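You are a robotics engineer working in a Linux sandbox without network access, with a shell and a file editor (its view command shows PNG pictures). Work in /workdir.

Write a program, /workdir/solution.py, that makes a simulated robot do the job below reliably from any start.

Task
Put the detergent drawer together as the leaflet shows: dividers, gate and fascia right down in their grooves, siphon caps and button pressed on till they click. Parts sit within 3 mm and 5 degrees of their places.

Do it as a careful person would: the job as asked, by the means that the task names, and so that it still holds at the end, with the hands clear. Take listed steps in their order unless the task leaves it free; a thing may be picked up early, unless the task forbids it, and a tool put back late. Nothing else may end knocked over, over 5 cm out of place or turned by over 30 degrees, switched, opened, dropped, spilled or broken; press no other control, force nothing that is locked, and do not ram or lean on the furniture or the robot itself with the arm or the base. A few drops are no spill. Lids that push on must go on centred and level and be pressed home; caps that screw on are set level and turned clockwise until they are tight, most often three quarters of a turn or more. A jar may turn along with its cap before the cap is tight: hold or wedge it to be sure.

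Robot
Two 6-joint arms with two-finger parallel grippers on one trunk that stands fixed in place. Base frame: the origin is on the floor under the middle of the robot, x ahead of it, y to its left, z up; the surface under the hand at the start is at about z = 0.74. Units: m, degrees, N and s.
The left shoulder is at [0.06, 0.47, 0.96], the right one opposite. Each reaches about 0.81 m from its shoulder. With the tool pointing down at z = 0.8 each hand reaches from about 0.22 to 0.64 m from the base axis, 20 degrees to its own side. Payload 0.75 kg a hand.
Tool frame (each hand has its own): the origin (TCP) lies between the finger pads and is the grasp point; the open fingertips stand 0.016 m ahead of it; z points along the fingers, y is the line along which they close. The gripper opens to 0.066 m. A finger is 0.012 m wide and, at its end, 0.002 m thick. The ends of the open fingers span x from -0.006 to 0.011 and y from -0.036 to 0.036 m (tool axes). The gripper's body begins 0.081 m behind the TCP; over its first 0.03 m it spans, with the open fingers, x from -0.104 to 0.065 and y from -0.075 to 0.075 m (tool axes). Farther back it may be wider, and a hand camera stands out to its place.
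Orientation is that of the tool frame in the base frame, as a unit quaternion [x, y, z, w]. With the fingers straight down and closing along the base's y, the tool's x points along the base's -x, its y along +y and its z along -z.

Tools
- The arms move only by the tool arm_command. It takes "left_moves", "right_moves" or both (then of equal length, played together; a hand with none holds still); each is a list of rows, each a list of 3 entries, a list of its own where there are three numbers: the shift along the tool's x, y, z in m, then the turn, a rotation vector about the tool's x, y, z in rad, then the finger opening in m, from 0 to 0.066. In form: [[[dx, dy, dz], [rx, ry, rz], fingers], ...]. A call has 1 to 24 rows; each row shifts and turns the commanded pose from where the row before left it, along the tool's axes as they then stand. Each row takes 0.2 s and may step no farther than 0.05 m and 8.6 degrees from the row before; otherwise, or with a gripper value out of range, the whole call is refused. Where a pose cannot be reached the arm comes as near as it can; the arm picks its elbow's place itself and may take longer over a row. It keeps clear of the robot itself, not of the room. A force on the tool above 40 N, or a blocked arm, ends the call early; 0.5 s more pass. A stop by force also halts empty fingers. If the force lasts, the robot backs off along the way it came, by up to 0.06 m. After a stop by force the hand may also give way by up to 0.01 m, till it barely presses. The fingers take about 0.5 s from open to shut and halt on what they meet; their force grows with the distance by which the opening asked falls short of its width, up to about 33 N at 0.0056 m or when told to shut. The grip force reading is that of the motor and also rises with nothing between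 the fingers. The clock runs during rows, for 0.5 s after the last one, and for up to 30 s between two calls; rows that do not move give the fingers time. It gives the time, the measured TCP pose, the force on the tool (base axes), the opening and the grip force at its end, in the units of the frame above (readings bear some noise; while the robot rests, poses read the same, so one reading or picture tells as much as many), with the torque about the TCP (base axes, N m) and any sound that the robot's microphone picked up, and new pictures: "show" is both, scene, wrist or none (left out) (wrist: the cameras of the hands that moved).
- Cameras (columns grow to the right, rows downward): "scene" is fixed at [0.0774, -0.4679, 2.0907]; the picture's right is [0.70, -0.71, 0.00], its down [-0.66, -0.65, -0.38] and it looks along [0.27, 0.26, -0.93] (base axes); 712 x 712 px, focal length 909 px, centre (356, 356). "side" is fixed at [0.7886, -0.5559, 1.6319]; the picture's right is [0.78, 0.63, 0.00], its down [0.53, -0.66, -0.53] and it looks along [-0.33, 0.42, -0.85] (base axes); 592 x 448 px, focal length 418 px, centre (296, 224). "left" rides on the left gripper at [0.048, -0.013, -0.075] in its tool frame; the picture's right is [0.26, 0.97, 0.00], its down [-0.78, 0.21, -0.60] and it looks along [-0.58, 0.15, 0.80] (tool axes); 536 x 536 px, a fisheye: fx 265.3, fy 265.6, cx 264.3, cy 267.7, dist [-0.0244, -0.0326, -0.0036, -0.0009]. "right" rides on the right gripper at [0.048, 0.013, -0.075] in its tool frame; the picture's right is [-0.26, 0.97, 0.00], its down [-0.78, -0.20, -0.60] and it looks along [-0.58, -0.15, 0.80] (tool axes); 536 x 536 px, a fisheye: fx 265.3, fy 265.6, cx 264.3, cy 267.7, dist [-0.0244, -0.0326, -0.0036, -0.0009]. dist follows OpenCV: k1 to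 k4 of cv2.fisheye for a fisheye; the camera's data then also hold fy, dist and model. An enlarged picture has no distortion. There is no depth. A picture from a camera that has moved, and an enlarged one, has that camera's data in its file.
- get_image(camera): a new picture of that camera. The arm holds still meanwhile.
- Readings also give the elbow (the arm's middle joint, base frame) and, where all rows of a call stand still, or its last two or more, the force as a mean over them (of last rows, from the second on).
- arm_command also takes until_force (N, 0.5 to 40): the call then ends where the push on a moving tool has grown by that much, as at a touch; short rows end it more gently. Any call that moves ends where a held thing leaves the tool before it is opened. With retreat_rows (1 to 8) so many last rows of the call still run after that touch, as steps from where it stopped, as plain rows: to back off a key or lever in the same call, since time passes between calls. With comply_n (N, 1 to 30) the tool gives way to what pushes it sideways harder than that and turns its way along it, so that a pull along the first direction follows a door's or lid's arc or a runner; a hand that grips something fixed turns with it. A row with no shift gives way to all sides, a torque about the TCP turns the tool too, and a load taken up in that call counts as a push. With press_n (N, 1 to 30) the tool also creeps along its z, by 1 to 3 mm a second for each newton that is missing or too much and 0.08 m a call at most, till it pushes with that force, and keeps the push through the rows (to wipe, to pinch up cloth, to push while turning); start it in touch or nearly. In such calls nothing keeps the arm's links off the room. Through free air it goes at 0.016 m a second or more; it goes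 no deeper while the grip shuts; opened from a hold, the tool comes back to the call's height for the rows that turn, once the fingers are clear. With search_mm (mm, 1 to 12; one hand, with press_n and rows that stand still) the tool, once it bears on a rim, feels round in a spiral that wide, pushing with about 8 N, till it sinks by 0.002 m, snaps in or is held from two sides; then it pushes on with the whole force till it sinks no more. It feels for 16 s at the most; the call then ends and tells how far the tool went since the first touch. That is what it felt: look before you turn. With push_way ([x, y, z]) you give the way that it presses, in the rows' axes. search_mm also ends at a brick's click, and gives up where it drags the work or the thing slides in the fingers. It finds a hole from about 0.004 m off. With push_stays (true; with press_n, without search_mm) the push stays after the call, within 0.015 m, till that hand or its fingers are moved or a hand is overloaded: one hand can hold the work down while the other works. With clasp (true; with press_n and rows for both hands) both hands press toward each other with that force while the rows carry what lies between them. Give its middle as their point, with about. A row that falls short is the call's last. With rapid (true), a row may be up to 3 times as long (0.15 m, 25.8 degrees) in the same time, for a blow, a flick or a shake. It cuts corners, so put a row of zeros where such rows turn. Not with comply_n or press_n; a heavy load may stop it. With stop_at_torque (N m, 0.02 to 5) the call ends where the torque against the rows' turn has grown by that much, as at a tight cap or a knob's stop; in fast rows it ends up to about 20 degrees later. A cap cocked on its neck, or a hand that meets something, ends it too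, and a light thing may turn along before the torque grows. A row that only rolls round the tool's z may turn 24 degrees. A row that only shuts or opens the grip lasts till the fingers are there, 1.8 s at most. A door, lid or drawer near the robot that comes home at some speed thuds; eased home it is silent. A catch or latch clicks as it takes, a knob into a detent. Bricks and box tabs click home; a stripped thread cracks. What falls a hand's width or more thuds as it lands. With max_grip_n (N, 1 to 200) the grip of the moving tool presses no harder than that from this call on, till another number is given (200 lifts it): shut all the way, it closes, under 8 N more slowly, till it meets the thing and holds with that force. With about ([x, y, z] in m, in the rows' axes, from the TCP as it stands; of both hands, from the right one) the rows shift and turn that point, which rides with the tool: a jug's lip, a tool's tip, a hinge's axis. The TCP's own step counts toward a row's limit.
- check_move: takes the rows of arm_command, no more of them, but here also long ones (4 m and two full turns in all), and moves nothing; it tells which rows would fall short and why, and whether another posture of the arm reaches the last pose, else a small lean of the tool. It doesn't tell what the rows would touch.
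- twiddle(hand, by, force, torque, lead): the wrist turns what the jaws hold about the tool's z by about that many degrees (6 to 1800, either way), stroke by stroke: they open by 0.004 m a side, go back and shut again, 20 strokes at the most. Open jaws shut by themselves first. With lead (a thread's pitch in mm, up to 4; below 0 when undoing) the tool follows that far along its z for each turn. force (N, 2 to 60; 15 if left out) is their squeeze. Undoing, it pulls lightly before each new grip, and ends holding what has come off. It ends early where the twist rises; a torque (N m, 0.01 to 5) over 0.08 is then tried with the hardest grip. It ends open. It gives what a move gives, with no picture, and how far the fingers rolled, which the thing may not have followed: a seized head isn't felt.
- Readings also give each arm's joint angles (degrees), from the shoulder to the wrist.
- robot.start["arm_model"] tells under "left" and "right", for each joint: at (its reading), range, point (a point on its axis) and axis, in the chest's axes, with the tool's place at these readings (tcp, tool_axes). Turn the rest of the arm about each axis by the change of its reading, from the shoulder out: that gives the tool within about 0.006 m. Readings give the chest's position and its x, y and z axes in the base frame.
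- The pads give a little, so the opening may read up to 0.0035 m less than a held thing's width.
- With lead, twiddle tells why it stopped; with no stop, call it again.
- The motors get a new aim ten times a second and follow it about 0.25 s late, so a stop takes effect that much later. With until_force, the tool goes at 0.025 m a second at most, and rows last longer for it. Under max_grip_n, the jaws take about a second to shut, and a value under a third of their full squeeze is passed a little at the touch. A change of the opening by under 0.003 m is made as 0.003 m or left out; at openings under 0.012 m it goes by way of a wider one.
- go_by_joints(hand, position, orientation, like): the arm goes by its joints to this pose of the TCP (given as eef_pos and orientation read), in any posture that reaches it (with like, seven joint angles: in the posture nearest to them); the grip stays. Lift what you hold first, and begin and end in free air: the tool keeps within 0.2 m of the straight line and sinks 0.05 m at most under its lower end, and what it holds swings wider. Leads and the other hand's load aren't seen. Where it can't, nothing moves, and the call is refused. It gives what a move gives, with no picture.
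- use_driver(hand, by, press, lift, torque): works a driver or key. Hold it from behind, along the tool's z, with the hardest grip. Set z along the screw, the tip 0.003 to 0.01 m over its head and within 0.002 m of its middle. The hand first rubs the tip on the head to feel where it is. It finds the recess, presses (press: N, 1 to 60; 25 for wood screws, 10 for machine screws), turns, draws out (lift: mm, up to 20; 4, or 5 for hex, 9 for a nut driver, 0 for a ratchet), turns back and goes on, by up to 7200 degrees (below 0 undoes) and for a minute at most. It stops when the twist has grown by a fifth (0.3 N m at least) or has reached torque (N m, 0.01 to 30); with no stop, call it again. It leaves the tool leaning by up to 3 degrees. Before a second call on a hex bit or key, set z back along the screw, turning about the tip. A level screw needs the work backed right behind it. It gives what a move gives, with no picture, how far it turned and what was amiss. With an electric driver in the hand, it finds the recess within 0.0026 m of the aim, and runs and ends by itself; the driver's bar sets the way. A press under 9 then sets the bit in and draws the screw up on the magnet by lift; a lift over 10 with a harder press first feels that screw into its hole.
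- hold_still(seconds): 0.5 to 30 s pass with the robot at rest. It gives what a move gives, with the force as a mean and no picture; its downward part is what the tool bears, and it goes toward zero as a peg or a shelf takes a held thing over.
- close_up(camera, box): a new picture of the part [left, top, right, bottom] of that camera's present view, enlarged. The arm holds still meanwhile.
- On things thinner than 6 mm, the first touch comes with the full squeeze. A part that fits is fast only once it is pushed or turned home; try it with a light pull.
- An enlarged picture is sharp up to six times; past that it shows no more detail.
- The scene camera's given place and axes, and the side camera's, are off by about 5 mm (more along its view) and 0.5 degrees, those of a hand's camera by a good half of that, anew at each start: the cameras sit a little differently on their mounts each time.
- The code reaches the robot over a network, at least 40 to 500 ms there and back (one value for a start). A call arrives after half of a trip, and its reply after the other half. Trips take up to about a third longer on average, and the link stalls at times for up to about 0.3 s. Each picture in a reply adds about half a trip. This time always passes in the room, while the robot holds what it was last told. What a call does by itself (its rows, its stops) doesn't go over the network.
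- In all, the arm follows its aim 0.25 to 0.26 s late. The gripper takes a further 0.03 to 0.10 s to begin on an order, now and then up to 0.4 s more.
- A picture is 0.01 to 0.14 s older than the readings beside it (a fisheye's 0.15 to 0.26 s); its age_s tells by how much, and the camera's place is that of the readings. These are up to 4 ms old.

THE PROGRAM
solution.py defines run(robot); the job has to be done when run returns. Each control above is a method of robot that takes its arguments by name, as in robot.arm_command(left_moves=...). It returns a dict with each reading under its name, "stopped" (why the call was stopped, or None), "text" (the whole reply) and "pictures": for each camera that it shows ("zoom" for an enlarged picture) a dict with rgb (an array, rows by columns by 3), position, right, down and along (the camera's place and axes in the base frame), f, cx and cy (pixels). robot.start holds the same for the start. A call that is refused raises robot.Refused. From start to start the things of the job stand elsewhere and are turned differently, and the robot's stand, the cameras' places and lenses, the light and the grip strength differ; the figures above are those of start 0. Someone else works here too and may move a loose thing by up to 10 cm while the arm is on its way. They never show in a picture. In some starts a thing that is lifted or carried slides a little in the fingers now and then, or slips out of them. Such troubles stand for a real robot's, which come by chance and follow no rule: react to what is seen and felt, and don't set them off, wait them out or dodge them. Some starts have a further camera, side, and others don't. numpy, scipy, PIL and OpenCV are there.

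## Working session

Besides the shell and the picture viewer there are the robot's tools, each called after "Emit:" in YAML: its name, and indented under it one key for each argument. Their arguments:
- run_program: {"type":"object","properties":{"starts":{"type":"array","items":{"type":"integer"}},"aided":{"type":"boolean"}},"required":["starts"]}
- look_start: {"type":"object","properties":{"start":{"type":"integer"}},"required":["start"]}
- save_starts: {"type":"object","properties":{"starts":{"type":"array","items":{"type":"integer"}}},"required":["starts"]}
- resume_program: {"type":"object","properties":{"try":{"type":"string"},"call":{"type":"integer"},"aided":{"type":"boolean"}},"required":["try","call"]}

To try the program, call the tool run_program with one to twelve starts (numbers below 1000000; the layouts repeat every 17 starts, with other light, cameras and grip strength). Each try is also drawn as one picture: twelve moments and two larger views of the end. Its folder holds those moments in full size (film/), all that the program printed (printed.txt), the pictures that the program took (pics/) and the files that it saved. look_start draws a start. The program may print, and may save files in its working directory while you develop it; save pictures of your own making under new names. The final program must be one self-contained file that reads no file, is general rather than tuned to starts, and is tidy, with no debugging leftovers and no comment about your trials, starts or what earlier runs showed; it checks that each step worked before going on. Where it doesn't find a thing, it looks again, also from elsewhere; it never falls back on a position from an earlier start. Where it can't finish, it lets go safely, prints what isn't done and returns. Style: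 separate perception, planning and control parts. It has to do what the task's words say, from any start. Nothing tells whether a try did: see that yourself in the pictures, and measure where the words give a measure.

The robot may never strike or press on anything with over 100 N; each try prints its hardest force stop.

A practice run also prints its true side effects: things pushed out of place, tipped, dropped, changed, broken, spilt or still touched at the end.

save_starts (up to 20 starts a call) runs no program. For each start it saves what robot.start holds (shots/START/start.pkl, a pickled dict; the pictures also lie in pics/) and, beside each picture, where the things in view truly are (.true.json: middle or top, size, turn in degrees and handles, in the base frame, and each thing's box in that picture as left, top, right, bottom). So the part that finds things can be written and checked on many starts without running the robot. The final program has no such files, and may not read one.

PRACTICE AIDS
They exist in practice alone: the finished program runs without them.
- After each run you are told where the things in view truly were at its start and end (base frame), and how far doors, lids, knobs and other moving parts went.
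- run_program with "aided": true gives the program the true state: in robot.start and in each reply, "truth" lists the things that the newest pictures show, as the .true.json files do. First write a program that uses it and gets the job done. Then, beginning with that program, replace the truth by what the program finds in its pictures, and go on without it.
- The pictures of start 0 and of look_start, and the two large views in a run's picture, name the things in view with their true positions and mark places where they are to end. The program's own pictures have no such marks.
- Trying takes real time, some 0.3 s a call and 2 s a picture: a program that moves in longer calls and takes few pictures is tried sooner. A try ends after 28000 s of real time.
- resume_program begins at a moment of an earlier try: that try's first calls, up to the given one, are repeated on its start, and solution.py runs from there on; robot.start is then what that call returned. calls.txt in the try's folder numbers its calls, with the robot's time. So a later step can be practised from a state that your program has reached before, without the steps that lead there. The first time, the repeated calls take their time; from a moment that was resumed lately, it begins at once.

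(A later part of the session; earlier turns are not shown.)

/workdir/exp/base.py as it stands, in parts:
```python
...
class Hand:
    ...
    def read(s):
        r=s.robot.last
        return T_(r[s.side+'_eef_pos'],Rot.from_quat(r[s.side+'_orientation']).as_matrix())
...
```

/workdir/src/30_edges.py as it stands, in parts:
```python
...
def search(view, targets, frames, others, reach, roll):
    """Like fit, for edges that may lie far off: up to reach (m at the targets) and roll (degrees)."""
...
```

```bash
cd /workdir && cat src/55_stations.py
```

```text
MODEL_PLACE = flat_pose(0.4, 0, TABLE, 0)
POOR = -7.5


def flat_poses(xs, ys, yaws):
    """A grid of poses on the table."""
    poses = np.tile(np.array([flat_pose(0, 0, TABLE, yaw) for yaw in yaws]), (len(xs), len(ys), 1, 1, 1))
    poses[..., 0, 3], poses[..., 1, 3] = xs[:, None, None], ys[:, None]
    return poses


def footprint(corners):
    """Points, a centimetre apart, over the rectangle that these corners cover."""
    low, high = corners.min(0), corners.max(0)
    xs, ys = (np.linspace(a, b, int((b - a) / 0.01) + 2) for a, b in zip(low[:2], high[:2]))
    return np.array(box(xs, ys, (0,)))


def placed(poses, points):
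    return np.swapaxes(poses[..., :3, :3] @ points.T + poses[..., :3, 3:], -1, -2)


def as_far_as(steps, step):
    """The relief of the drawer, at a model place, with all that the leaflet puts in before this step."""
    parts = [Thing(s.name, MODEL_PLACE @ s.seat) for s in steps[:steps.index(step)]]
    return Relief([Thing("drawer", MODEL_PLACE)] + parts)


def step_quality(step, choices, relief, arms, stations):
    """How well a step can be done with the drawer at each of these stations."""
    best = np.full(len(stations), -np.inf)
    for choice in choices:
        quality = choice.quality + choice.leaving(MODEL_PLACE @ step.seat, relief, step.release)[0]
        quality = (quality + sight_quality(choice.arm, step.name, choice.grips)).ravel()
        rows = np.argsort(-quality)[:80]
        rows = rows[quality[rows] > -np.inf]
        if len(rows):
            tools = stations[:, None] @ choice.tools(step.seat).reshape(-1, 4, 4)[rows]
            best = np.maximum(best, (quality[rows] + reach_quality(choice.arm, tools)).max(1))
    if step.clicks:
        tops = placed(stations, apply(step.seat, KINDS[step.name].top[None]))[:, 0]
        best += np.max([pressing_tools(arm, tops, (0, 180))[1].max(1) for arm in arms], 0)
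    return best


class Stations:
    """Places to which the drawer can be slid, on a grid through the place where it stands."""

    CELL, TURN = 0.015, 10

    def __init__(self, world):
        drawer = world.drawer
        (x, y), yaw = drawer.pose()[:2, 3], heading(drawer.pose()[:3, 0])
        steps = [np.arange(min(round((low - at) / self.CELL), -1), max(round((high - at) / self.CELL), 1) + 1)
                 for at, low, high in ((x, 0.29, 0.56), (y, -0.22, 0.16))]
        steps.append(np.arange(-180, 180, self.TURN) // self.TURN)
        self.here = tuple(-axis[0] for axis in steps)
        self.axes = x + steps[0] * self.CELL, y + steps[1] * self.CELL, yaw + steps[2] * self.TURN
        self.poses = flat_poses(*self.axes)
        self.world = world
        self.relief = Relief(world.obstacles(but=world.with_parts(drawer)))
        outline = footprint(drawer.kind.corners)
        self.outline = outline[(np.abs(outline) > np.abs(outline).max(0) - 0.002)[:, :2].any(1)]
        self.crowding = self._crowding(self.poses, self.outline)

    def _crowding(self, poses, outline):
        """From 0 with room all round, over 1 close to something, to 100 in its way or off the table."""
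        points = placed(poses, outline)
        low, near, wide = (self.relief.under(points, margin).max(-1) - TABLE for margin in (2, 9, 25))
        inside = (points[..., 0] - self.world.edge[0] - self.world.edge[1] * points[..., 1]).min(-1)
        return 100.0 * ((low > 0.002) | (inside < 0.005)) + (near > 0.002) + 2 * (wide > 0.03) + (inside < 0.03)

    def qualities(self, step, choices, relief, arms):
        """How well a step can be done at every third station."""
        chosen = (self.crowding < 100) & (np.indices(self.crowding.shape).sum(0) % 3 == sum(self.here) % 3)
        chosen[self.here] = True
        quality = np.full(chosen.shape, -np.inf)
        quality[chosen] = step_quality(step, choices, relief, arms, self.poses[chosen])
        for part in self.world.loose(step.name):
            if not part.held:
                local = placed(np.linalg.inv(self.poses[chosen]), apply(part.pose(), part.kind.skin[::8]))
                distance = norm(np.maximum(np.abs(local[..., :2]) - self.outline[:, :2].max(0), 0), axis=-1).min(1)
                quality[chosen] -= 5 * (1 - ramp(distance, 0.01, 0.055)) ** 2
        if step.name == "fascia":
            quality[chosen] += self.room_for_fascia(step, self.poses[chosen])
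        return quality

    def room_for_fascia(self, step, poses):
        """From 0 where the fascia, which juts out and reaches down to the table, has room, to -inf where not."""
        crowding = self._crowding(poses, footprint(apply(step.seat, KINDS[step.name].corners)))
        return np.where(crowding < 100, -2 * crowding, -np.inf)

    def _tolls(self, choices):
        """For the best grips on the drawer: what it costs to be at each station with it."""
        ranked = sorted(((quality, choice, k) for choice in choices for k, quality in enumerate(choice.quality)),
                        key=lambda grip: -grip[0])[:60]
        near = ndimage.binary_dilation(self.crowding < 100) | (np.abs(
            np.moveaxis(np.indices(self.crowding.shape), 0, -1) - self.here).max(-1) < 3)
        tolls = np.full((len(ranked),) + near.shape, np.inf, np.float32)
        for toll, (_, choice, k) in zip(tolls, ranked):
            tools = self.poses[near] @ choice.grips.poses[k]
            toll[near] = 1 + 2 * self.crowding[near] - reach_quality(choice.arm, tools)
        return ranked, tolls / 100

    def plan_slide(self, choices, qualities):
        """A grip on the drawer, and its way to where the first of the steps can be done and all suit best; or None."""
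        if not choices:
            return None
        overall = 0.3 * self.crowding
        for rank, quality in enumerate(q for q in qualities if q.max() > -np.inf):
            weight, most = (0.85 ** (rank - 1), 5) if rank else (2, 10)
            overall = overall + weight * np.clip(quality.max() - quality, 0.7, most)
        possible = qualities[0] > -np.inf
        ranked, tolls = self._tolls(choices)
        costs = np.full(tolls.shape, np.inf, np.float32)
        costs[(slice(None),) + self.here] = [-0.5 * quality for quality, _, _ in ranked]
        neighbours = ndimage.generate_binary_structure(3, 1)[None]
        for _ in range(40):
            costs = np.minimum(costs, ndimage.minimum_filter(costs, footprint=neighbours, mode="nearest") + tolls)
        cells = np.moveaxis(np.indices(possible.shape), 0, -1)
        ideal = cells.reshape(-1, 3)[np.argmin(np.where(possible, overall, np.inf))]
        total = costs + np.where(possible, overall, 1000 + self.crowding + np.abs(cells - ideal).sum(-1))
        grip, *cell = np.unravel_index(total.argmin(), total.shape)
        way = [tuple(cell)]
        while way[-1] != self.here:
            around = [tuple(np.clip(np.add(way[-1], move), 0, np.array(possible.shape) - 1))
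                      for move in box(*[(-1, 0, 1)] * 3)]
            way.append(min(around, key=lambda cell: costs[grip][cell]))
        if len(way) == 1:
            return None
        marks = np.array([[axis[k] for axis, k in zip(self.axes, cell)] for cell in way[::-1]])
        marks[1:-1] = (marks[:-2] + 2 * marks[1:-1] + marks[2:]) / 4
        plan = Plan(-total.min(), ranked[grip][1], ranked[grip][2], self.poses[tuple(cell)])
        plan.way, plan.cell = [flat_pose(x, y, TABLE, yaw) for x, y, yaw in marks], tuple(cell)
        return plan


def free_spots(world, relief, kind, rest):
    """Poses in which a thing rests so on a level spot, and how much room there is around each."""
    spots = flat_poses(np.arange(0.27, 0.6, 0.025), np.arange(-0.5, 0.5, 0.025), np.arange(0, 360, 22.5))
    spots, T = spots.reshape(-1, 4, 4), kind.resting(rest, 0, 0, 0)
    points = placed(spots, footprint(apply(T, kind.corners)))
    floor = ground(slabs(world.things), spots[:, :3, 3])
    flat = (relief.under(points, 10).max(1) < floor + 0.002) & (relief.under(points, 1).min(1) > floor - 0.002)
    inside = (points[..., 0] - world.edge[0] - world.edge[1] * points[..., 1]).min(1)
    flat &= inside > 0.04
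    goals = spots[flat] @ T
    goals[:, 2, 3] += floor[flat] - TABLE
    quality = -sum(ramp(relief.under(points[flat], margin).max(1) - floor[flat], 0.003, 0.04)
                   for margin in (20, 35, 55))
    for part in set(world.loose()) & set(relief.bodies):
        quality -= 2 * (1 - ramp(norm(points[flat] - part.middle(), axis=-1).min(1) - part.kind.radius, 0.03, 0.08))
    quality -= 2 * ramp(np.abs(goals[:, 1, 3]), 0.3, 0.5) + 2 * (1 - ramp(inside[flat], 0.04, 0.11))
    rows = np.argsort(-quality + 0.3 * np.random.default_rng(0).random(len(quality)))[:1200]
    return goals[rows], quality[rows]


def over_drawer(world, tools):
    """From 0 to 1: how far a leaning hand hangs into the circle in which the drawer turns."""
    hands = tools[..., :3, 3] - 0.11 * tools[..., :3, 2]
    return ramp(lean(tools), 15, 35) * (1 - ramp(norm((hands - world.drawer.middle())[..., :2], axis=-1), 0.17, 0.27))


def plan_setting_down(arms, step, choices, step_relief, world):
    """A way to put a part down so that it can be taken to its seat from there, or at least be stood up; or None."""
    kind, grips = KINDS[step.name], GRIPS[step.name]
    thing = max(choices, key=lambda choice: choice.quality.max()).thing
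    choices = [choice for choice in choices if choice.thing is thing]
    others = world.obstacles(but=[thing])
    relief = Relief(others)
    onward = leaving_quality(MODEL_PLACE @ step.seat @ grips.poses, grips.widths, step_relief, step.release)[0]
    onward = np.tile(onward.reshape(kind.turns, -1).max(0), kind.turns) + sight_quality(arms[0], step.name, grips)
    in_stages = thing.sprawls() and len(kind.steady) == len(kind.rests)
    if in_stages:
        onward = np.maximum(onward, leaving_quality(MODEL_PLACE @ grips.poses, grips.widths, Relief([]), 0.002)[0] - 6)
    offers = []
    for rest in kind.steady:
        T = kind.resting(rest, 0, 0, 0)
        goals, quality = free_spots(world, relief, kind, rest)
        alone = Relief([Thing(step.name, MODEL_PLACE @ T)])
        again = taking_quality(MODEL_PLACE @ T @ grips.poses, grips, Relief([]), alone) + onward
        rows = np.argsort(-again)[:60]
        tools = goals[:, None] @ grips.poses[rows]
        hemmed = relief.overlap(tools.reshape(-1, 4, 4), HAND_CORNERS, 14).reshape(tools.shape[:2]) > -0.003
        again = again[rows] - 2 * over_drawer(world, tools) - 5 * hemmed
        quality += np.max([(again + reach_quality(arm, tools)).max(1) for arm in arms], 0)
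        now = thing.pose()
        quality -= 3 * (norm(goals[:, :3, 3] - now[:3, 3], axis=1) < 0.06) * (goals[:, :3, 2] @ now[:3, 2] > 0.8)
        there = np.full(len(goals), -np.inf)
        for choice in choices:
            first = (choice.quality + choice.leaving(MODEL_PLACE @ T, Relief([]), 0.002)[0]).ravel()
            rows = np.argsort(-first)[:60]
            tools = goals[:, None] @ choice.tools(np.eye(4)).reshape(-1, 4, 4)[rows]
            there = np.maximum(there, (first[rows] + reach_quality(choice.arm, tools)).max(1))
        offers += [offer for offer in zip(quality + there, goals) if offer[0] > -np.inf]
    for _, goal in sorted(offers, key=lambda offer: -offer[0])[:40]:
        plan = plan_move(choices, goal, relief, 0.002, by_sight=False)
        if plan:
            there = Thing(step.name, plan.goal)
            for choice in choices_for(arms, [there], others + [there]):
                seated = choice.leaving(MODEL_PLACE @ step.seat, step_relief, step.release)[0][:, choice.grips.seats]
                stood_up = choice.leaving(MODEL_PLACE, Relief([]), 0.002)[0]
                if np.isfinite(seated).any() or in_stages and there.lies() and np.isfinite(stood_up).any():
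                    return plan
    return None


def plan_clearing(world, arms, steps, step):
    """A way to put aside another part that keeps the gripper from this step's part; or None."""
    def ease(but):
        bodies = world.obstacles(but + world.with_parts(world.drawer))
        return max((choice.quality.max() for choice in choices_for(arms, wanted, bodies)), default=-100)

    wanted = world.loose(step.name)
    near = [part for part in world.loose() if part not in wanted and not part.held
            and any(norm(part.middle() - thing.middle()) < part.kind.radius + thing.kind.radius + 0.08
                    for thing in wanted)]
    for part in sorted(near, key=lambda part: -ease([part])):
        choices = choices_for(arms, [part], world.obstacles())
        if choices and ease([part]) > ease([]) + 1 or ease(near) > ease([]) + 50:
            later = next(later for later in steps if later.name == part.name and not later.done)
            plan = choices and plan_setting_down(arms, later, choices, as_far_as(steps, later), world)
            if plan:
                return plan
    return None


def plan_seating(world, arms, step, station):
    """The best way to take a step's part to its seat, were the drawer at this station; or None."""
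    drawer = world.drawer
    here, drawer.frame.T = drawer.frame.T, station
    try:
        choices = choices_for(arms, world.loose(step.name), world.obstacles())
        return plan_move(choices, station @ step.seat, Relief(world.obstacles()), step.release)
    finally:
        drawer.frame.T = here


def plan_sliding(world, arms, step, stations, qualities):
    """A way to slide the drawer to a station that keeps its promise when all around it is counted in; or None."""
    choices = choices_for(arms, [world.drawer], world.obstacles())
    quality, cells = qualities[0], np.indices(qualities[0].shape)
    for _ in range(12):
        slide = stations.plan_slide(choices, qualities)
        if not slide or quality[slide.cell] == -np.inf:
            return slide
        there = plan_seating(world, arms, step, slide.goal)
        worth = there.quality if there else -np.inf
        note("  station", slide.goal[:2, 3], round(heading(slide.goal[:3, 0])), quality[slide.cell].round(1), round(worth, 1))  #DEV
        if worth > quality[slide.cell] - 2:
            return slide
        near = (np.abs(np.moveaxis(cells, 0, -1) - slide.cell) <= (3, 3, 2)).all(-1)
        near[stations.here] = False
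        quality[near] = np.minimum(quality[near], worth)
        if not quality[stations.here] < quality.max() - 2.5:
            break
    return None


def plan_next(world, arms, steps, step, done_before):
    """What to do next for a step, and the plan: "seat" its part, "slide" the drawer, "set down" or "clear" a part."""
    def want(step):
        anywhere = world.obstacles(but=world.with_parts(world.drawer))
        return step, choices_for(arms, world.loose(step.name), anywhere), as_far_as(steps, step), arms

    choices, step_relief = choices_for(arms, world.loose(step.name), world.obstacles()), as_far_as(steps, step)
    plan, stations = plan_seating(world, arms, step, world.drawer.pose()), Stations(world)
    quality = stations.qualities(*want(step))
    if step.name == "fascia" and done_before.count("slide") < 4:
        plan = plan if stations.room_for_fascia(step, world.drawer.pose()[None]) > -np.inf else None
    if not plan:
        quality[stations.here] = -np.inf
    if any(choice.thing.astray for choice in choices):
        detour = None if plan else plan_setting_down(arms, step, choices, step_relief, world)
        if plan or detour:
            return ("seat", plan) if plan else ("set down", detour)
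    note("next", step.name, plan and round(plan.quality, 1), quality[stations.here].round(1), "best", quality.max().round(1))  #DEV
    if quality.max() < POOR and "clear" not in done_before:
        detour = plan_clearing(world, arms, steps, step)
        if detour:
            return "clear", detour
    if quality.max() < POOR and choices and "set down" not in done_before:
        detour = plan_setting_down(arms, step, choices, step_relief, world)
        if detour and detour.quality > quality.max() + 1.5:
            return "set down", detour
    if quality[stations.here] < quality.max() - 2.5 and not (plan and "slide" in done_before):
        qualities = [quality] + [stations.qualities(*want(later)) for later in steps[steps.index(step) + 1:]]
        slide = plan_sliding(world, arms, step, stations, qualities)
        if slide:
            return "slide", slide
    if plan:
        return "seat", plan
    detour = choices and plan_setting_down(arms, step, choices, step_relief, world)
    if not detour and choices and choices[0].thing.held:
        detour = plan_putting_away(world, choices[0].arm)
    detour = detour or plan_clearing(world, arms, steps, step)
    if not detour:
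        raise Trouble("there is no way to get the %s to its place" % step.name)
    return "set down", detour


def plan_freeing(world, arms, step):
    """A way to slide the drawer off whatever may be under its fascia; or None."""
    stations = Stations(world)
    room = stations.room_for_fascia(step, stations.poses) - np.where(stations.crowding < 100, 0, np.inf)
    if room[stations.here] > min(room.max(), 0) - 1:
        return None
    room[stations.here] = -np.inf
    return stations.plan_slide(choices_for(arms, [world.drawer], world.obstacles()), [room])


def plan_again(world, plan, step):
    """The plan brought up to date with what was seen since; None if it has lost much of its worth."""
    relief = Relief(world.obstacles(but=[plan.thing]))
    choices = choices_for([plan.arm], [plan.thing], world.obstacles())
    if step:
        fresh = plan_move(choices, world.drawer.pose() @ step.seat, relief, step.release)
    else:
        fresh = plan_move(choices, plan.goal, relief, 0.002, by_sight=False)
    return fresh if fresh and fresh.quality > plan.quality - 3 else None


def plan_putting_away(world, arm):
    """The best free spot on which to put what an arm holds; askew if it has turned too far between the pads."""
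    kind, relief = arm.holds.kind, Relief(world.obstacles())
    choices, closing = choices_for([arm], [arm.holds], []), arm.holds.frame.T[1, :3]
    offers = []
    for tilt, rest in itertools.product(range(-180, 180, 15), kind.rests):
        R = rest @ rot(closing, tilt)
        tool = pose(rotation=R) @ inverse(arm.holds.frame.T)
        offers += [(abs(tilt) + lean(tool) / 2, R)] * int(level_enough(tool, 50))
    for limit, (_, R) in itertools.product((0.002, 0.02), sorted(offers, key=lambda offer: offer[0])):
        goals, quality = free_spots(world, relief, kind, R)
        quality += reach_quality(arm, goals @ inverse(arm.holds.frame.T))
        for row in np.argsort(-quality)[:20]:
            plan = plan_move(choices, goals[row], relief, limit, by_sight=False)
            if plan:
                return plan
    raise Trouble("there is no room to lay down the %s" % arm.holds.name)


def plan_end_views(arm, cap):
    """Tool poses, the best first, from which the hand's camera faces an end of a lying cap."""
    axis, start = cap.pose()[:3, 2], arm.tool()
    eye = arm.camera.frame.world()[:3, 3] - cap.middle()
    offers = []
    for offset in (0.08, -0.08, 0.11, -0.11, 0.14, -0.14):
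        shift = (offset * unit(axis * (1, 1, 0)) - eye) * (1, 1, 0)
        sight = eye + shift - np.sign(offset) * 0.02 * axis
        facing, ahead = np.sign(offset) * unit(sight) @ axis, -unit(sight) @ arm.camera.frame.world()[:3, 2]
        tool = shifted(start, shift)
        quality = min(facing, 0.55) + 0.3 * min(ahead, 0.8) - norm(shift) / 3 + 0.04 * reach_quality(arm, tool[None])[0]
        if facing > 0.4 and quality > -np.inf and trunk_clearance(arm, tool[None])[0] > 0.025:
            offers.append((quality, tool))
    return [tool for _, tool in sorted(offers, key=lambda offer: -offer[0])]


def apart(tools, other):
    """For each tool pose, how far its hand stays from the other arm."""
    elbow, wrist = other.kinematics.links(other.q)[1][2:4]
    points = np.vstack([apply(other.tool(), HAND_POINTS[::3]), np.linspace(elbow, wrist, 12)])
    return cKDTree(points).query(placed(tools, HAND_CORNERS))[0].min(-1)


def plan_side_view(watcher, holder, relief):
    """A way for the free hand to where its camera sees the part in the other one from the side; or None."""
    def axes(ahead, up):
        return np.c_[unit(np.cross(np.cross(ahead, up), ahead)), unit(np.cross(ahead, up)), ahead]

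    thing, hand = holder.holds, Body(hand_shapes(holder.width), holder.frame)
    camera, points = watcher.camera.nominal, apply(thing.pose(), thing.kind.skin[:40])
    gaze = axes(unit(unit(FINGERTIP - camera[:3, 3]) + 0.6 * Z), X)
    offers = []
    for yaw, dip, distance in itertools.product(range(0, 360, 15), (20, 28, 36, 44), (0.2, 0.25, 0.3, 0.36)):
        sight = rot(Z, yaw) @ rot(Y, dip) @ X
        eye = thing.middle() - distance * sight
        turns = np.array([rot(sight, roll) @ axes(sight, Z) @ gaze.T for roll in (0, -30, 30, -60, 60)])
        tools = np.array([pose(eye - R @ camera[:3, 3], R) for R in turns])
        quality = reach_quality(watcher, tools) + (lean(tools) / 52) ** 2 - np.array([0, 0.05, 0.05, 0.2, 0.2])
        if quality.max() > -np.inf:
            hidden = cast([hand, *relief.bodies], eye, unit(points - eye))[0] < norm(points - eye, axis=1)
            quality += 3 * abs(sight @ holder.tool()[:3, 1]) - dip / 30 - 6 * distance - 6 * hidden.mean()
            offers += [offer for offer in zip(quality, tools) if offer[0] > -np.inf]
    for _, tool in sorted(offers, key=lambda offer: -offer[0]):
        if relief.rise(tool[None], WIDEST, 14)[0] < -0.02 and apart(tool[None], holder)[0] > 0.12:
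            way = plan_way(watcher, tool, relief)
            passed = np.array([watcher.calibration.true_pose(q) for q in way])
            if watcher.can_follow(way) and apart(passed, holder).min() > 0.1:
                return way
    return None


def plan_search(world, arms):
    """Arms and tool poses from which a hand's camera looks down on the boards and on the table between them."""
    spots = [board.middle() for board in world.boards]
    spots += [np.array([x, y, TABLE]) for x in (0.3, 0.5) for y in (-0.4, -0.2, 0, 0.2, 0.4)]
    turns = np.array([pose(rotation=rot(Z, yaw) @ DOWN @ rot(Y, tilt))
                      for yaw in range(0, 360, 30) for tilt in (0, 15)])
    for spot in spots:
        offers = []
        for arm in arms:
            tools = turns.copy()
            tools[:, :3, 3] = spot - turns[:, :3, :3] @ apply(arm.camera.nominal, (0, -0.05, 0.25))
            offers += [(quality, arm, tool) for quality, tool in zip(reach_quality(arm, tools), tools)
                       if quality > -np.inf and not arm.holds]
        if offers:
            yield max(offers, key=lambda offer: offer[0])[1:]


class Entry:
    """A held part's way into its guide; poses and shifts of the part are in the drawer's frame."""

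    HEDGES = ((0, 0), (0, 0), (-2.5, 0), (2.5, 0), (0, 1.8), (0, -1.8), (-4.5, 0), (4.5, 0))

    def __init__(self, step, plan, drawer):
        self.step, self.arm, self.thing, self.drawer = step, plan.arm, plan.thing, drawer
        self.goal = inverse(drawer.pose()) @ plan.goal
        self.sight = (self.goal @ inverse(self.thing.frame.T) @ self.arm.camera.frame.T)[:3, 3] - self.goal[:3, 3]
        self.vary()

    def vary(self):
        """Chooses the step's next try: each approach in turn, with the aim moved along or across the line of sight."""
        approaches = sorted(self.step.approaches, key=lambda approach: -approach.low @ self.sight)
        tries = list(itertools.product(self.HEDGES, approaches))
        (along, across), self.approach = tries[self.step.tries % len(tries)]
        self.feet = np.array([self.approach.low, -self.approach.low]) @ self.goal[:3, :3]
        x, y = unit(self.sight[:2])
        shift = self.approach.play * (along * x - across * y, along * y + across * x)
        self.mouth = self.approach.start(shifted(self.goal, np.r_[shift, self.step.entry]))

    def way(self):
        return self.drawer.pose()[:3, :3] @ self.approach.way

    def tool_for(self, T):
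        return self.drawer.pose() @ T @ inverse(self.thing.frame.T)

    def tool_before(self, distance):
        return self.tool_for(shifted(self.mouth, -distance * self.approach.way))

    def tool_aloft(self):
        return shifted(self.tool_before(0.009), 0.024 * Z)

    def feet_from(self, T):
        return apply(inverse(self.drawer.pose()) @ self.thing.pose(), self.feet) - apply(T, self.feet)

    def off_line(self):
        """How far the feet, going on as they are, would miss their marks, in shares of the play."""
        misses, way = self.feet_from(self.mouth), self.approach.way
        return np.abs((misses - misses[:, 2:] / way[2] * way)[:, :2] / self.approach.play).max()

    def depths(self):
        return self.step.entry - self.feet_from(self.goal)[:, 2]

    def depth(self):
        return self.depths().min()

    def tips_over(self):
        """Whether the high corner hangs while the low one goes on, so that the part turns between the pads."""
        leeway = 0.0012 + np.radians(0.8) * 2 * norm(self.approach.low)
        return np.subtract(*self.depths()) > np.ptp(apply(self.mouth, self.feet)[:, 2]) + leeway

    def hangs(self):
        """Whether a tilted part's low corner has stayed on top of its guide."""
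        return bool(self.approach.tilt) and self.depths()[0] < 0.66 * self.approach.depth

    def in_guide(self):
        return np.abs(self.feet_from(self.goal)[:, :2]).max() < (0.007 if self.step.clicks else 0.0035)

    def region(self):
        guide = apply(self.drawer.pose() @ self.goal, self.thing.kind.corners)
        return np.vstack([self.thing.corners(), guide, cube(guide.mean(0), 0.04)])

    def detail(self):
        """What to enlarge besides: a small part, or the end of the fascia that enters first."""
        foot = apply(self.drawer.pose() @ self.mouth, self.feet[0])
        if self.step.clicks:
            return np.vstack([self.thing.corners(), cube(foot, 0.006)])
        if self.step.name == "fascia":
            return cube(foot + 0.02 * Z, 0.025)
```

```bash
cd /workdir && cat > exp/touch1.py <<'E'
import glob,re,sys,numpy as np
np.set_printoptions(precision=1,suppress=True,linewidth=200)
rows={}
for run in sorted(glob.glob('runs/0[56]*_start*')):
    try: L=open(run+'/notes.txt').read().splitlines()
    except: continue
    cur=None
    for l in L:
        m=re.match(r'\[(\d+) (\d+)s\] +(.*)',l)
        if not m: continue
        t=m.group(3)
        if t.startswith('take '):
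            name=re.match(r'take (.*) (left|right)',t).group(1);ln=float(re.search(r'lean ([\d.]+)',t).group(1));cur=dict(name=name,lean=ln,aims=[],run=run[5:],call=m.group(1),floor=0)
        elif cur and t.startswith('aim'):
            a=[np.array([float(x) for x in g.split()]) for g in re.findall(r'\[([^\]]*)\]',t)];cur['aims'].append(a)
        elif cur and t.startswith('floor'): cur['floor']+=1
        elif cur and t.startswith('gripped'):
            rows.setdefault(cur['name'],[]).append(cur);cur=None
for name,rs in rows.items():
    dz=np.array([max(a[1][2] for a in r['aims'][1:])-r['aims'][0][1][2] for r in rs]);n=np.array([len(r['aims'])-1 for r in rs])
    print(name,len(rs),'dFz pct',np.percentile(dz,[10,25,50,75,90,100]),'n aims',np.bincount(n),'floors',sum(r['floor']>0 for r in rs))
for name in ('cap','button'):
  for r in rows[name]:
    print(name,r['run'],r['call'],r['lean'],' | '.join('%.1f %.1f'%(a[0][2],a[1][2]) for a in r['aims']),'F'*r['floor'])
E
python3 exp/touch1.py | cut -c1-150 | head -100; grep -n "def cap_grips\|def grips_for\|def .*grip" src/27_gripper.py src/25_shapes.py; sed -n 1,123p src/27_gripper.py
```

```text
long divider 71 dFz pct [-0.5 -0.1  0.3  0.9  1.2  2.2] n aims [ 0 41 17  6  5  1  1] floors 0
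short divider 100 dFz pct [-0.9 -0.3  0.3  0.7  1.3  2. ] n aims [ 0 45 27 13  9  5  0  0  1] floors 1
gate 49 dFz pct [-0.5 -0.3  0.1  0.6  1.2  2.8] n aims [ 0 29  9  7  3  0  1] floors 0
cap 101 dFz pct [-0.3  0.5  2.3  5.8  8.7 14.7] n aims [ 0 48 24 19  9  1] floors 14
cover 42 dFz pct [-0.5 -0.1  0.5  1.2  1.7  4.2] n aims [ 0 18  9 12  3] floors 2
button 58 dFz pct [-0.   0.4  0.9  2.5  4.3 20.1] n aims [ 0 32 14  7  3  2] floors 3
fascia 82 dFz pct [-0.9 -0.6 -0.   0.5  0.9  2.6] n aims [ 0 60 13  8  1] floors 0
drawer 128 dFz pct [-1.  -0.3  0.2  0.6  1.   1.7] n aims [ 0 89 28  9  0  1  0  1] floors 0
cap 050_start129 243 25.0 0.0 1.9 | -1.2 2.4 | 0.4 2.3 
cap 050_start129 305 37.0 0.1 2.6 | -0.9 2.9 
cap 053_start136 198 29.0 -0.0 1.5 | -0.8 3.8 
cap 053_start136 247 36.0 0.1 2.2 | -0.9 4.5 | -0.8 5.9 
cap 053_start137 186 38.0 -0.5 3.1 | -1.3 10.1 | -1.3 9.6 | -1.3 10.1 
cap 053_start137 236 33.0 0.6 2.0 | -1.4 4.4 | -1.2 6.2 | -1.3 5.8 | -1.4 8.7 | -1.3 11.0 
cap 053_start138 217 44.0 0.3 3.5 | 0.1 2.7 
cap 053_start138 269 38.0 -0.0 2.5 | 0.1 6.1 | -0.1 4.9 
cap 053_start139 299 41.0 1.2 3.5 | -2.8 12.1 | -2.4 16.8 | -0.6 2.9 F
cap 053_start139 380 37.0 -0.4 2.8 | -0.1 10.6 
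cap 053_start140 191 46.0 -0.2 3.5 | -0.6 7.7 | -0.6 10.0 
cap 053_start140 249 1.0 0.3 3.7 | 0.4 2.3 
cap 053_start140 274 30.0 0.2 3.2 | -0.1 2.4 
cap 053_start141 223 37.0 0.1 2.5 | -0.9 3.3 | -1.0 4.9 
cap 053_start141 280 36.0 0.0 2.4 | -0.7 5.6 | -0.6 5.1 
cap 053_start142 212 38.0 -0.7 1.9 | -1.0 5.4 | -1.0 7.9 | -1.0 8.7 
cap 053_start142 271 36.0 -0.4 2.6 | 0.1 4.6 
cap 053_start143 195 38.0 0.3 3.0 | -1.3 5.8 
cap 053_start143 253 30.0 0.5 3.0 | -0.9 3.7 | -1.1 2.0 | 0.1 4.6 
cap 053_start143 281 31.0 -0.5 2.8 | -1.0 3.4 | -0.8 5.4 
cap 055_start144 200 44.0 1.7 1.9 | -1.3 2.3 
cap 055_start144 259 0.0 -0.6 2.7 | -0.8 2.5 
cap 055_start144 301 38.0 -1.4 2.9 | -1.8 7.3 | -1.9 7.5 | -0.1 6.8 F
cap 055_start145 153 37.0 0.0 2.2 | -1.7 10.5 | -1.7 10.8 
cap 055_start145 219 0.0 -0.8 1.3 | 0.4 3.2 
cap 055_start145 243 39.0 -2.6 2.0 | -3.4 14.7 | -3.5 16.7 | -0.1 6.2 F
cap 055_start146 225 26.0 -1.2 2.3 | 1.0 0.5 
cap 055_start146 280 29.0 -2.9 1.8 | 0.4 4.7 
cap 055_start148 171 30.0 -0.1 2.9 | -1.1 5.5 
cap 055_start148 232 29.0 0.4 3.2 | -1.3 2.1 | -0.4 3.4 
cap 055_start148 265 30.0 0.4 3.2 | -2.3 6.7 | -2.3 7.4 | -0.3 2.8 F
cap 055_start149 170 1.0 -0.3 2.7 | -0.2 2.4 
cap 055_start149 212 38.0 -0.4 3.1 | -1.6 6.2 | -1.5 6.7 | -0.6 2.6 | 0.2 4.0 F
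cap 055_start149 261 26.0 0.7 2.8 | -1.0 2.5 | -0.9 2.2 | -0.6 10.5 
cap 055_start149 288 31.0 -0.4 2.8 | -0.5 2.8 | -0.6 3.6 
cap 055_start150 226 16.0 -0.1 2.4 | 0.0 1.7 
cap 055_start150 293 37.0 0.6 4.0 | -0.7 5.1 
cap 055_start151 188 45.0 -0.6 2.9 | -0.4 7.6 
cap 055_start151 239 0.0 -0.3 2.8 | -0.6 2.4 
cap 055_start151 283 31.0 -0.8 2.9 | 1.1 2.4 | -0.9 1.8 
cap 056_start147 211 29.0 -0.9 2.5 | 0.4 3.4 
cap 056_start147 264 0.0 -0.6 2.4 | 0.3 2.2 
cap 056_start147 289 39.0 0.2 1.9 | -0.9 5.0 
cap 057_start147 192 29.0 -0.6 1.7 | 0.3 2.5 
cap 057_start147 262 31.0 0.4 2.1 | -1.6 2.1 | 0.2 4.6 
cap 057_start152 171 45.0 0.6 3.1 | -0.9 4.7 
cap 057_start152 224 0.0 -0.0 1.9 | 1.2 2.3 | -1.2 2.5 
cap 057_start152 266 30.0 0.0 2.3 | -1.4 5.3 
cap 057_start153 185 36.0 1.6 2.6 | -1.1 5.7 | -1.0 6.0 
cap 057_start153 247 30.0 0.2 2.0 | 0.4 2.4 
cap 057_start154 198 38.0 -0.0 2.9 | -1.7 10.2 | -1.7 10.4 | -0.2 4.1 F
cap 057_start154 250 33.0 0.3 2.7 | -0.8 3.4 | -0.7 4.8 
cap 057_start155 199 36.0 1.4 2.6 | -1.4 2.9 | -0.9 3.5 
cap 057_start155 257 38.0 -0.3 2.9 | -0.8 6.1 
cap 057_start156 204 42.0 0.5 2.3 | -1.2 11.2 
cap 057_start156 277 42.0 0.7 3.2 | -1.8 10.0 | -2.0 13.6 | -0.4 3.1 | -0.0 8.3 F
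cap 057_start157 192 46.0 0.4 3.2 | -1.4 6.5 | -1.4 10.8 | -1.1 12.0 | -1.2 12.2 
cap 057_start157 245 1.0 -0.2 2.6 | 0.7 1.8 
cap 057_start157 270 31.0 0.5 2.2 | -2.4 5.1 | -2.1 7.4 | -0.3 2.6 F
cap 058_start158 261 37.0 0.9 2.1 | -1.5 5.5 | -1.4 8.3 
cap 058_start158 316 36.0 0.8 3.3 | -1.4 5.8 | -1.5 8.8 | -1.6 10.3 | -0.7 3.3 F
cap 062_start159 355 38.0 -0.9 3.0 | -1.3 7.1 | -1.2 11.0 | -1.2 11.9 | -1.1 10.2 
cap 062_start159 413 36.0 -0.3 2.3 | -0.5 5.8 | -0.4 3.5 
cap 062_start160 198 30.0 0.9 1.7 | -0.9 1.5 | -0.1 3.4 
cap 062_start160 262 30.0 1.3 1.8 | -1.0 2.8 | -0.5 5.2 
cap 062_start160 292 36.0 1.0 2.5 | 0.0 2.7 
cap 062_start161 195 37.0 0.8 2.1 | -1.2 2.8 
cap 062_start161 249 0.0 -0.1 2.5 | 0.4 2.8 
cap 062_start161 277 38.0 -2.1 2.0 | -0.9 7.5 | -1.0 7.6 | -1.0 5.4 | -0.9 11.1 
cap 062_start162 185 36.0 0.5 3.1 | -1.5 8.0 | -1.5 11.9 | -0.5 1.9 F
cap 062_start162 246 1.0 0.6 2.3 | -0.2 2.9 
cap 062_start162 273 32.0 -0.6 2.0 | -1.0 5.3 | -1.0 3.8 | -1.3 7.3 | -1.3 7.1 
cap 062_start163 176 22.0 -0.3 2.2 | -0.1 2.9 
cap 062_start163 230 37.0 0.5 2.0 | -1.8 4.4 | -1.5 7.8 | -0.3 3.1 F
cap 062_start164 184 29.0 -0.2 1.1 | 0.1 2.4 
cap 062_start164 238 34.0 -1.0 2.0 | -2.4 8.7 | -2.4 9.1 | -0.2 5.1 F
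cap 062_start165 187 37.0 -0.8 3.0 | -1.8 6.9 | -1.6 9.7 | -0.1 4.3 F
cap 062_start165 240 33.0 0.2 1.9 | -0.4 2.2 | 0.2 2.9 
cap 062_start165 269 30.0 -1.3 2.5 | -0.8 6.4 
cap 062_start166 189 0.0 -1.3 1.4 | -0.6 2.3 
cap 062_start166 217 38.0 -1.1 3.1 | -1.4 5.9 | -1.3 6.5 | -1.2 8.8 
cap 062_start166 293 25.0 0.2 2.2 | -0.7 2.1 | -0.8 3.1 | -0.1 8.5 
cap 062_start166 324 39.0 -1.1 2.5 | -1.6 8.1 | -1.6 11.2 
cap 063_start167 209 22.0 0.5 2.0 | -0.5 2.8 
cap 063_start167 277 38.0 -0.4 3.9 | -0.0 3.0 
cap 063_start168 206 44.0 -0.8 3.3 | -0.8 10.7 
cap 063_start168 309 0.0 -1.0 2.4 | 0.9 2.9 
cap 063_start168 377 31.0 -0.4 2.6 | -2.1 3.1 | -1.5 3.4 | -1.8 2.2 | -0.1 3.1 F
cap 063_start169 184 45.0 1.0 3.6 | 0.5 3.9 
cap 063_start169 239 0.0 -0.6 2.2 | 0.8 2.6 
cap 063_start169 284 31.0 0.5 1.4 | -0.9 2.9 | -0.6 2.9 | -0.5 2.5 
cap 063_start170 256 36.0 -0.8 2.5 | -1.1 3.8 | -1.2 5.5 | -1.1 9.0 
src/27_gripper.py:118:def gather(grips):
# ======================================================================================
# The gripper, and the ways it can hold things (millimetres)
# ======================================================================================

WIDEST = 0.066
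FINGERTIP = np.array([2.8, 0, 16]) * MM
PADS = np.array([2.8, 0, 9]) * MM
DOWN = np.diag([-1.0, 1.0, -1.0])


def finger_corners(side, half_gap, grown=0.0):
    tip = box((-2.2 - grown, 7.9 + grown), (-grown, 1.65 + grown), (16 + grown,))
    root = box((-22.9 - grown, 20.2 + grown), (5.7 - grown, 27.5 + grown), (-44,))
    return [(x, side * (half_gap + y), z) for x, y, z in tip + root]


def finger_shapes(width):
    """What the fingers hide from the hand's camera."""
    half_gap = max(width / 2 / MM, 0.5) - 0.5
    roots = [box((-25, 25), (side * (half_gap + 5.5), side * (half_gap + 45)), (-65, -42)) for side in (-1, 1)]
    return solids("robot", *(finger_corners(side, half_gap, 0.7) for side in (-1, 1)), *roots)


def hand_shapes(width):
    """What a hand hides from the other one's camera."""
    fingers = [finger_corners(side, width / 2 / MM, 1.0) for side in (-1, 1)]
    return solids("robot", *fingers, *(corners for corners, _ in HAND_BOXES))


def lattice(corners, counts):
    """Points on the skin of a warped box, whose corners come in the order that box() gives."""
    shares = np.stack(np.meshgrid(*(np.linspace(0, 1, n) for n in counts), indexing="ij"), -1).reshape(-1, 3)
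    shares = shares[((shares == 0) | (shares == 1)).any(1)]
    weights = [np.where(corner, shares, 1 - shares).prod(1) for corner in itertools.product((0, 1), repeat=3)]
    return np.transpose(weights) @ np.array(corners) * MM


FINGER_POINTS = np.vstack([lattice(finger_corners(side, 0), (19, 5, 2)) for side in (-1, 1)])
FINGER_SIDES = np.repeat([-1.0, 1.0], len(FINGER_POINTS) // 2)
HAND_BOXES = [(box((-30, 30), (-62, 62), (-70, -44)), (6, 11, 2)),
              (box((-35, 45), (-75, 75), (-95, -70)), (7, 13, 2)),
              (box((45, 66), (-28, 28), (-90, -62)), (3, 6, 3)),
              (box((-104, -35), (-24, 24), (-135, -88)), (7, 5, 4)),
              (box((-40, 40), (-40, 40), (-240, -95)), (4, 4, 7))]
HAND_POINTS = np.vstack([lattice(corners, counts) for corners, counts in HAND_BOXES])
HAND_CORNERS = np.array(box((-30, 30), (-62, 0, 62), (-44,)) + box((-35, 45), (-75, 75), (-70,))
                        + box((66, -104), (-26, 26), (-75, -135)) + box((-40, 40), (-40, 40), (-160, -240))
                        + box((3,), (-25, 25), (16, -14))) * MM


def tool_turns(closing, approach, tilts):
    for tilt, y in itertools.product(tilts, (closing, -closing)):
        z = rot(closing, tilt) @ approach
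        yield np.c_[np.cross(y, z), y, z]


def pinches(point, closing, width, inset=8, tilts=np.arange(-45, 46, 7.5), room=13, penalty=0.0):
    """Grips from above whose pads meet at a point, so far in from the fingertips, leaning about the closing line."""
    return [(pose(np.array(point) * MM - R @ (FINGERTIP - Z * inset * MM), R), width * MM, room * MM, penalty, True)
            for R in tool_turns(closing, -Z, tilts)]


def nips(point, closing, width, face, room=13, penalty=1.5, seats=True):
    """Shallow grips on a thing that lies with this face up: the fingertips go no deeper than the point."""
    grips = []
    for R in tool_turns(closing, -face, (0, -30, 30, -37.5, 37.5, -45, 45, -52.5, 52.5)):
        corner = FINGERTIP - 0.005 * X * np.sign(np.round(R[:, 0] @ face, 3))
        grips.append((pose(np.array(point) * MM - R @ corner, R), width * MM, room * MM, penalty, seats))
    return grips


def round_pinches(height, closing, width, inset):
    """Grips from any side on a small thing, and less liked ones for tight spots."""
    tilts = np.arange(-90, 91, 7.5)
    return (pinches((0, 0, height), closing, width, inset, tilts)
            + pinches((0, 0, height), closing, width, inset - 2, tilts, room=7, penalty=1.2))


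ALL_ROUND, BY_15, STEEP = np.arange(-180, 180, 7.5), np.arange(-45, 46, 15), np.arange(30, 61, 5)
PINCHES = {
    "drawer": [pinches((x, 56.5 * s, 38), Y, 3, tilts=BY_15) for x in (-75, 14, 75) for s in (-1, 1)]
              + [pinches((113.5 * s, y, 38), X, 3, tilts=BY_15) for y in (-28, 28) for s in (-1, 1)],
    "long divider": [pinches((x, 0, 35), Y, 3, 9, penalty=0.5 * (x != 14)) for x in (14, -56, 58)]
                    + [nips((x, 1.9 * s, 32), X, 8.6, s * Y, seats=False) for x, s in GROOVES],
    "short divider": [pinches((0, 0, 35), Y, 3, 9), pinches((14, 0, 37), Y, 3, 9, STEEP, penalty=1.5),
                      nips((0, -1.3, 33), X, 53, Y, room=11)],
    "gate": [pinches((0, 0, 42), Y, 3, 9), pinches((4, 0, 45), Y, 3, 9, STEEP, penalty=1.5),
             nips((0, -1.3, 46), X, 22, Y), nips((0, -1.3, 31), X, 53, Y, 11, 2)],
    "cap": [round_pinches(29, Y, 16, 5), pinches((0, 0, 14), Y, 16, 3, (-90, 90), 7, 2),
            pinches((0, 0, 34), Y, 16, 3, np.arange(-90, 91, 15), 7, 2), nips((-5, 0, 20), Z, 40, X, 9, 3, False),
            [(END_FOR_END @ T, width, room, 3, False) for T, width, room, *_ in pinches((0, 0, 29), Y, 16, 5, BY_15)]],
    "cover": [pinches((0, 0, 16), Y, 5.6, 4.5), pinches((0, 0, 17), Y, 5.6, 3.5, penalty=0.3)],
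    "button": [round_pinches(20, Y, 22, 4.5), round_pinches(20, X, 16, 4.5),
               nips((2, 0, 19), Y, 22, X, 8, 2), nips((0, 2, 19), X, 16, Y, 8, 2),
               nips((-4, 0, 13.2), Z, 26.5, X, 9, 3, False), nips((0, -5, 13.2), Z, 26.5, Y, 9, 3, False),
               nips((-3, 0, 2.5), Y, 12, X, 9, 3, False), nips((0, -3, 2.5), X, 8, Y, 9, 3, False)],
    "fascia": [pinches((-6, 0, 62), X, 12, 7)]
              + [nips((-5, 58.5 * s, 22), Y, 33, -X, seats=False) for s in (-1, 1)]
              + [nips((1, 62.7 * s, 30), Y, 8.6, X, seats=False) for s in (-1, 1)],
}


class Grips:
    """Tool poses in a thing's frame, the widths they hold, how much wider the fingers come to them,
    how little they are liked, and whether the thing can be put into the drawer with them."""

    def __init__(self, *columns):
        self.columns = columns
        self.poses, self.widths, self.rooms, self.penalties, self.seats = columns

    def __getitem__(self, rows):
        return Grips(*(column[rows] for column in self.columns))

    def __len__(self):
        return len(self.widths)


def gather(grips):
    return Grips(*(np.array(column) for column in zip(*grips)))


GRIPS = {name: gather((twin @ T, *rest) for twin in KINDS[name].twins for family in families for T, *rest in family)
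         for name, families in PINCHES.items()}
```

```bash
cd /workdir && sed -n 1,150p src/45_survey.py && grep -n "^def \|^class \|    def " src/45_survey.py src/47_world.py | sed -n 20,100p
```

```text
# ======================================================================================
# Perception: finding the things on the table
# ======================================================================================

class Thing(Body):
    """One of the things of the job, and where it is believed to be."""

    def __init__(self, name, T):
        self.name, self.kind = name, KINDS[name]
        super().__init__(self.kind.solids, Frame(T))
        self.seated, self.may_seat, self.astray, self.certainty, self.score = False, True, False, 0.0, 0.0
        self.grip = self.as_gripped = None

    @property
    def held(self):
        return self.grip is not None

    def between_pads(self, T):
        """A pose in the tool's frame, made square and centred as the shut pads make it."""
        T = turned(T, exp_rot(np.cross(T[:3, :3] @ self.grip[:3, 1], Y)), PADS)
        return shifted(T, -Y * apply(T @ self.grip, PADS)[1])

    def pose(self):
        return self.frame.world()

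    def middle(self):
        return apply(self.pose(), self.kind.centre)

    def corners(self):
        return apply(self.pose(), self.kind.corners)

    def attach(self, parent, T):
        self.frame.parent, self.frame.T = parent, T.copy()

    def loosen(self, shift, tilt, lift, turn):
        """Lets fits move it about its middle: mm sideways, degrees of tilt, mm up, degrees round z."""
        self.loosen_about(pose(self.middle()), (shift, shift, lift, tilt, tilt, turn))

    def loosen_about(self, pivot, spread):
        """Lets fits move it, by so many mm and degrees, along and about the axes of a pose."""
        self.frame.expect(np.ones(6))
        R, arm = pivot[:3, :3].T @ self.pose()[:3, :3], apply(inverse(self.pose()), pivot[:3, 3])
        at_pivot = np.block([[R, R @ np.cross(np.eye(3), arm).T], [np.zeros((3, 3)), R]])
        self.frame.information = at_pivot.T @ np.diag((np.array(spread) * MM_DEG) ** -2.0) @ at_pivot

    def lies(self):
        return self.frame.parent is None and abs(self.pose()[2, 2]) < 0.8

    def sprawls(self):
        """Whether it is a wide part that lies or has fallen on the drawer, and so may rest on other things."""
        lies_flat = self.lies() and self.kind.radius > 0.03 or self.name == "cover"
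        return self.frame.parent is None and (lies_flat or self.astray)

    def lay_on(self, things, eye):
        """Raises a sprawling part, toward the eye, out of these things' floors; lays it flat if it nearly is so."""
        if self.sprawls():
            T = self.pose()
            floors = [Body(thing.solids[:1], thing.frame) for thing in things if thing.name in FURNITURE[:3]]
            flat = turned(T, level(T), self.middle())
            flat = shifted(flat, Z * sunk(self.kind, flat, floors))
            rest = flat if close_to(T, flat, 0.005, 4) else shifted(T, Z * max(sunk(self.kind, T, floors), 0))
            self.frame.T = in_sight_line(rest, self.kind, self.middle(), eye)

    def weigh_reversal(self, evidence, reversal):
        """Adds evidence for the way round that it is believed to be; reverses it if that is now the less likely."""
        self.certainty += evidence
        if self.certainty < 0:
            self.frame.T, self.certainty = self.frame.T @ reversal, -self.certainty
            if self.held:
                self.grip, self.as_gripped, self.may_seat = reversal @ self.grip, self.as_gripped @ reversal, False
            self.square_up()

    def square_up(self):
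        """A round thing that lies is rolled, in the mind only, till its y is level."""
        if self.kind.turns > 4 and self.lies():
            self.frame.T = self.frame.T @ pose(rotation=rot(Z, heading(self.pose()[2, :2])))


def slabs(things):
    """The boards among these things, without the holders on them."""
    return [Body(thing.solids[:1], thing.frame) for thing in things if thing.kind.tone == "wood"]


def bearers(things):
    """Those of these things on which a part may come to lie."""
    return [thing for thing in things if not thing.held and thing.name != "leaflet"]


def ground(supports, points):
    """Height of the table, or of these bodies on it, under each point."""
    eye = np.r_[points[:, :2].mean(0), 100.0]
    rays = unit(points - eye)
    return np.maximum(eye[2] + cast(supports, eye, rays)[0] * rays[:, 2], TABLE)


def sunk(kind, T, supports):
    """How far a thing at this pose must rise to be clear of the table and the supports."""
    points = apply(T, kind.skin)
    return (ground(supports, points) - points[:, 2]).max()


def in_sight_line(T, kind, point, eye):
    """T moved on the level till the eye sees the thing's middle where it sees the point."""
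    middle = apply(T, kind.centre)
    return shifted(T, eye + (point - eye) * (middle - eye)[2] / (point - eye)[2] - middle)


def come_to_rest(kind, T, supports, bias=0.0):
    """T set down on the table and the supports; it tips if its middle, moved by a bias, is over an edge of theirs.

    A plate that stands tips only along its length.
    """
    points, middle = apply(T, kind.skin), apply(T, kind.centre) + bias
    floor = ground(supports, points)
    if np.ptp(floor) > MM:
        planes = ConvexHull(np.c_[points[:, :2] - middle[:2], floor - points[:, 2]], qhull_options="QJ").equations
        planes = planes[(planes[:, 2] > 0.6) & (np.abs(planes[:, :2] @ T[:2, :3] @ kind.thin) < 0.08)]
        if len(planes):
            normal = planes[np.argmin(-planes[:, 3] / planes[:, 2]), :3]
            T = turned(T, exp_rot(np.cross(Z, normal)), middle)
    return shifted(T, Z * sunk(kind, T, supports))


def let_down(kind, T, supports, eye):
    """T slid along the line of sight to the lowest place at which it is about clear of the supports."""
    sight, core = apply(T, kind.centre) - eye, kind.centre + 0.95 * (kind.skin - kind.centre)
    for rise in np.arange(-0.036, 0.04, 0.002):
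        P = shifted(T, sight * rise / sight[2])
        points = apply(P, core)
        if np.percentile(ground(supports, points) - points[:, 2], 99.5) < 0.002:
            break
    return P


class Chart:
    """A view laid flat on the table, with a map of where it shows each tone."""

    LOW, HIGH, CELL = np.array([0.1, -0.75]), np.array([0.95, 0.65]), 0.001
    WOOD = np.float32([1, 0.83, 0.64])

    def __init__(self, view):
        self.view, self.eye = view, view.frame.world()[:3, 3]
        x, y = np.meshgrid(*(np.arange(a, b, self.CELL) for a, b in zip(self.LOW, self.HIGH)), copy=False)
        pixels, self.seen = np.empty(x.shape + (2,), np.float32), np.empty(x.shape, bool)
        for row in range(len(x)):
            points = np.c_[x[row], y[row], np.full_like(x[row], TABLE + BOARD)]
            pixels[row] = view.project(points)
            self.seen[row] = view.contains(pixels[row]) & (apply(inverse(view.frame.world()), points)[:, 2] > 0.02)
        r, g, b = np.moveaxis(self._balanced(view.sample(pixels) + 6, self.seen & (x > 0.3)), -1, 0)
        warm = self.seen & (b < 0.8 * r) & (g < 0.95 * r) & (b > 0.4 * r)
src/45_survey.py:102:def in_sight_line(T, kind, point, eye):
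src/45_survey.py:108:def come_to_rest(kind, T, supports, bias=0.0):
src/45_survey.py:124:def let_down(kind, T, supports, eye):
src/45_survey.py:135:class Chart:
src/45_survey.py:141:    def __init__(self, view):
src/45_survey.py:164:    def _balanced(self, colours, region):
src/45_survey.py:170:    def _table(self, wooden, x, y):
src/45_survey.py:186:    def cells(self, points):
src/45_survey.py:191:    def point(self, cell, height):
src/45_survey.py:195:    def strike_out(self, body, margin=4, tones=None):
src/45_survey.py:202:    def blobs(self, tone, least, count=4):
src/45_survey.py:209:    def cloth(self):
src/45_survey.py:218:    def board_guesses(self, kind, count):
src/45_survey.py:242:    def leaflet_guesses(self):
src/45_survey.py:256:    def guesses(self, kind, boards, count):
src/45_survey.py:279:    def _laid_flat(self, points, along):
src/45_survey.py:285:    def _strange_edges(self, known, middle, half, step):
src/45_survey.py:287:        def around(values):
src/45_survey.py:301:    def stray_guesses(self, name, known, count):
src/45_survey.py:324:    def _template(self, kind, T, centre, step, half):
src/45_survey.py:339:    def _distinct(kind, ranked, count):
src/45_survey.py:349:def orange_patch(view, button, others):
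src/45_survey.py:368:def likeness(view, button, others):
src/45_survey.py:374:def on_patch(view, button, guesses, others):
src/45_survey.py:387:def best_fit(view, thing, guesses, others, reach=0.006, riders=()):
src/45_survey.py:408:def holders(name, things):
src/45_survey.py:415:def wobbles(thing, others):
src/45_survey.py:421:def rivals(thing, others, eye):
src/45_survey.py:441:def evenness(view, T, height):
src/45_survey.py:454:def tell_ends(view, cap, outcome):
src/45_survey.py:472:def tell_faces(view, fascia, others):
src/45_survey.py:488:def own_score(view, thing, known):
src/45_survey.py:496:def likeliest(name, view, guesses, known, astray=False):
src/45_survey.py:513:def find(name, view, chart, known, before):
src/45_survey.py:539:def find_all(names, view, chart, known, before=()):
src/45_survey.py:541:    def claim(thing):
src/45_survey.py:560:def level(T):
src/47_world.py:8:class Trouble(Exception):
src/47_world.py:12:def cube(middle, half):
src/47_world.py:16:class World:
src/47_world.py:21:    def __init__(self, robot):
src/47_world.py:25:    def named(self, name):
src/47_world.py:29:    def drawer(self):
src/47_world.py:33:    def boards(self):
src/47_world.py:36:    def loose(self, name=None):
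src/47_world.py:41:    def holder_of(self, thing):
src/47_world.py:49:    def obstacles(self, but=()):
src/47_world.py:52:    def survey(self, parts, zoom=3):
src/47_world.py:70:    def _place_camera(self, view):
src/47_world.py:79:    def _find_drawer(self, view, chart):
src/47_world.py:101:    def search_from(self, arm, parts):
src/47_world.py:111:    def _find_loose(self, view, chart, known, names):
src/47_world.py:123:    def _side_wall(self):
src/47_world.py:128:    def look(self, arm, points, detail=None, sought=None, checked=None, doubted=False, aloft=False):
src/47_world.py:182:    def _shown_by(self, view):
src/47_world.py:186:    def watch(self, watcher, thing, view):
src/47_world.py:206:    def hangs(self, holder, view, start, end):
src/47_world.py:226:    def with_parts(self, thing):
src/47_world.py:229:    def _try_lengthwise(self, view, thing, others):
src/47_world.py:248:    def _try_heights(self, view, thing, others):
src/47_world.py:260:    def _find_in_hand(view, thing, others):
src/47_world.py:281:    def _find_slide(view, thing, others):
src/47_world.py:295:    def _loosen(thing, tool, unsure):
```

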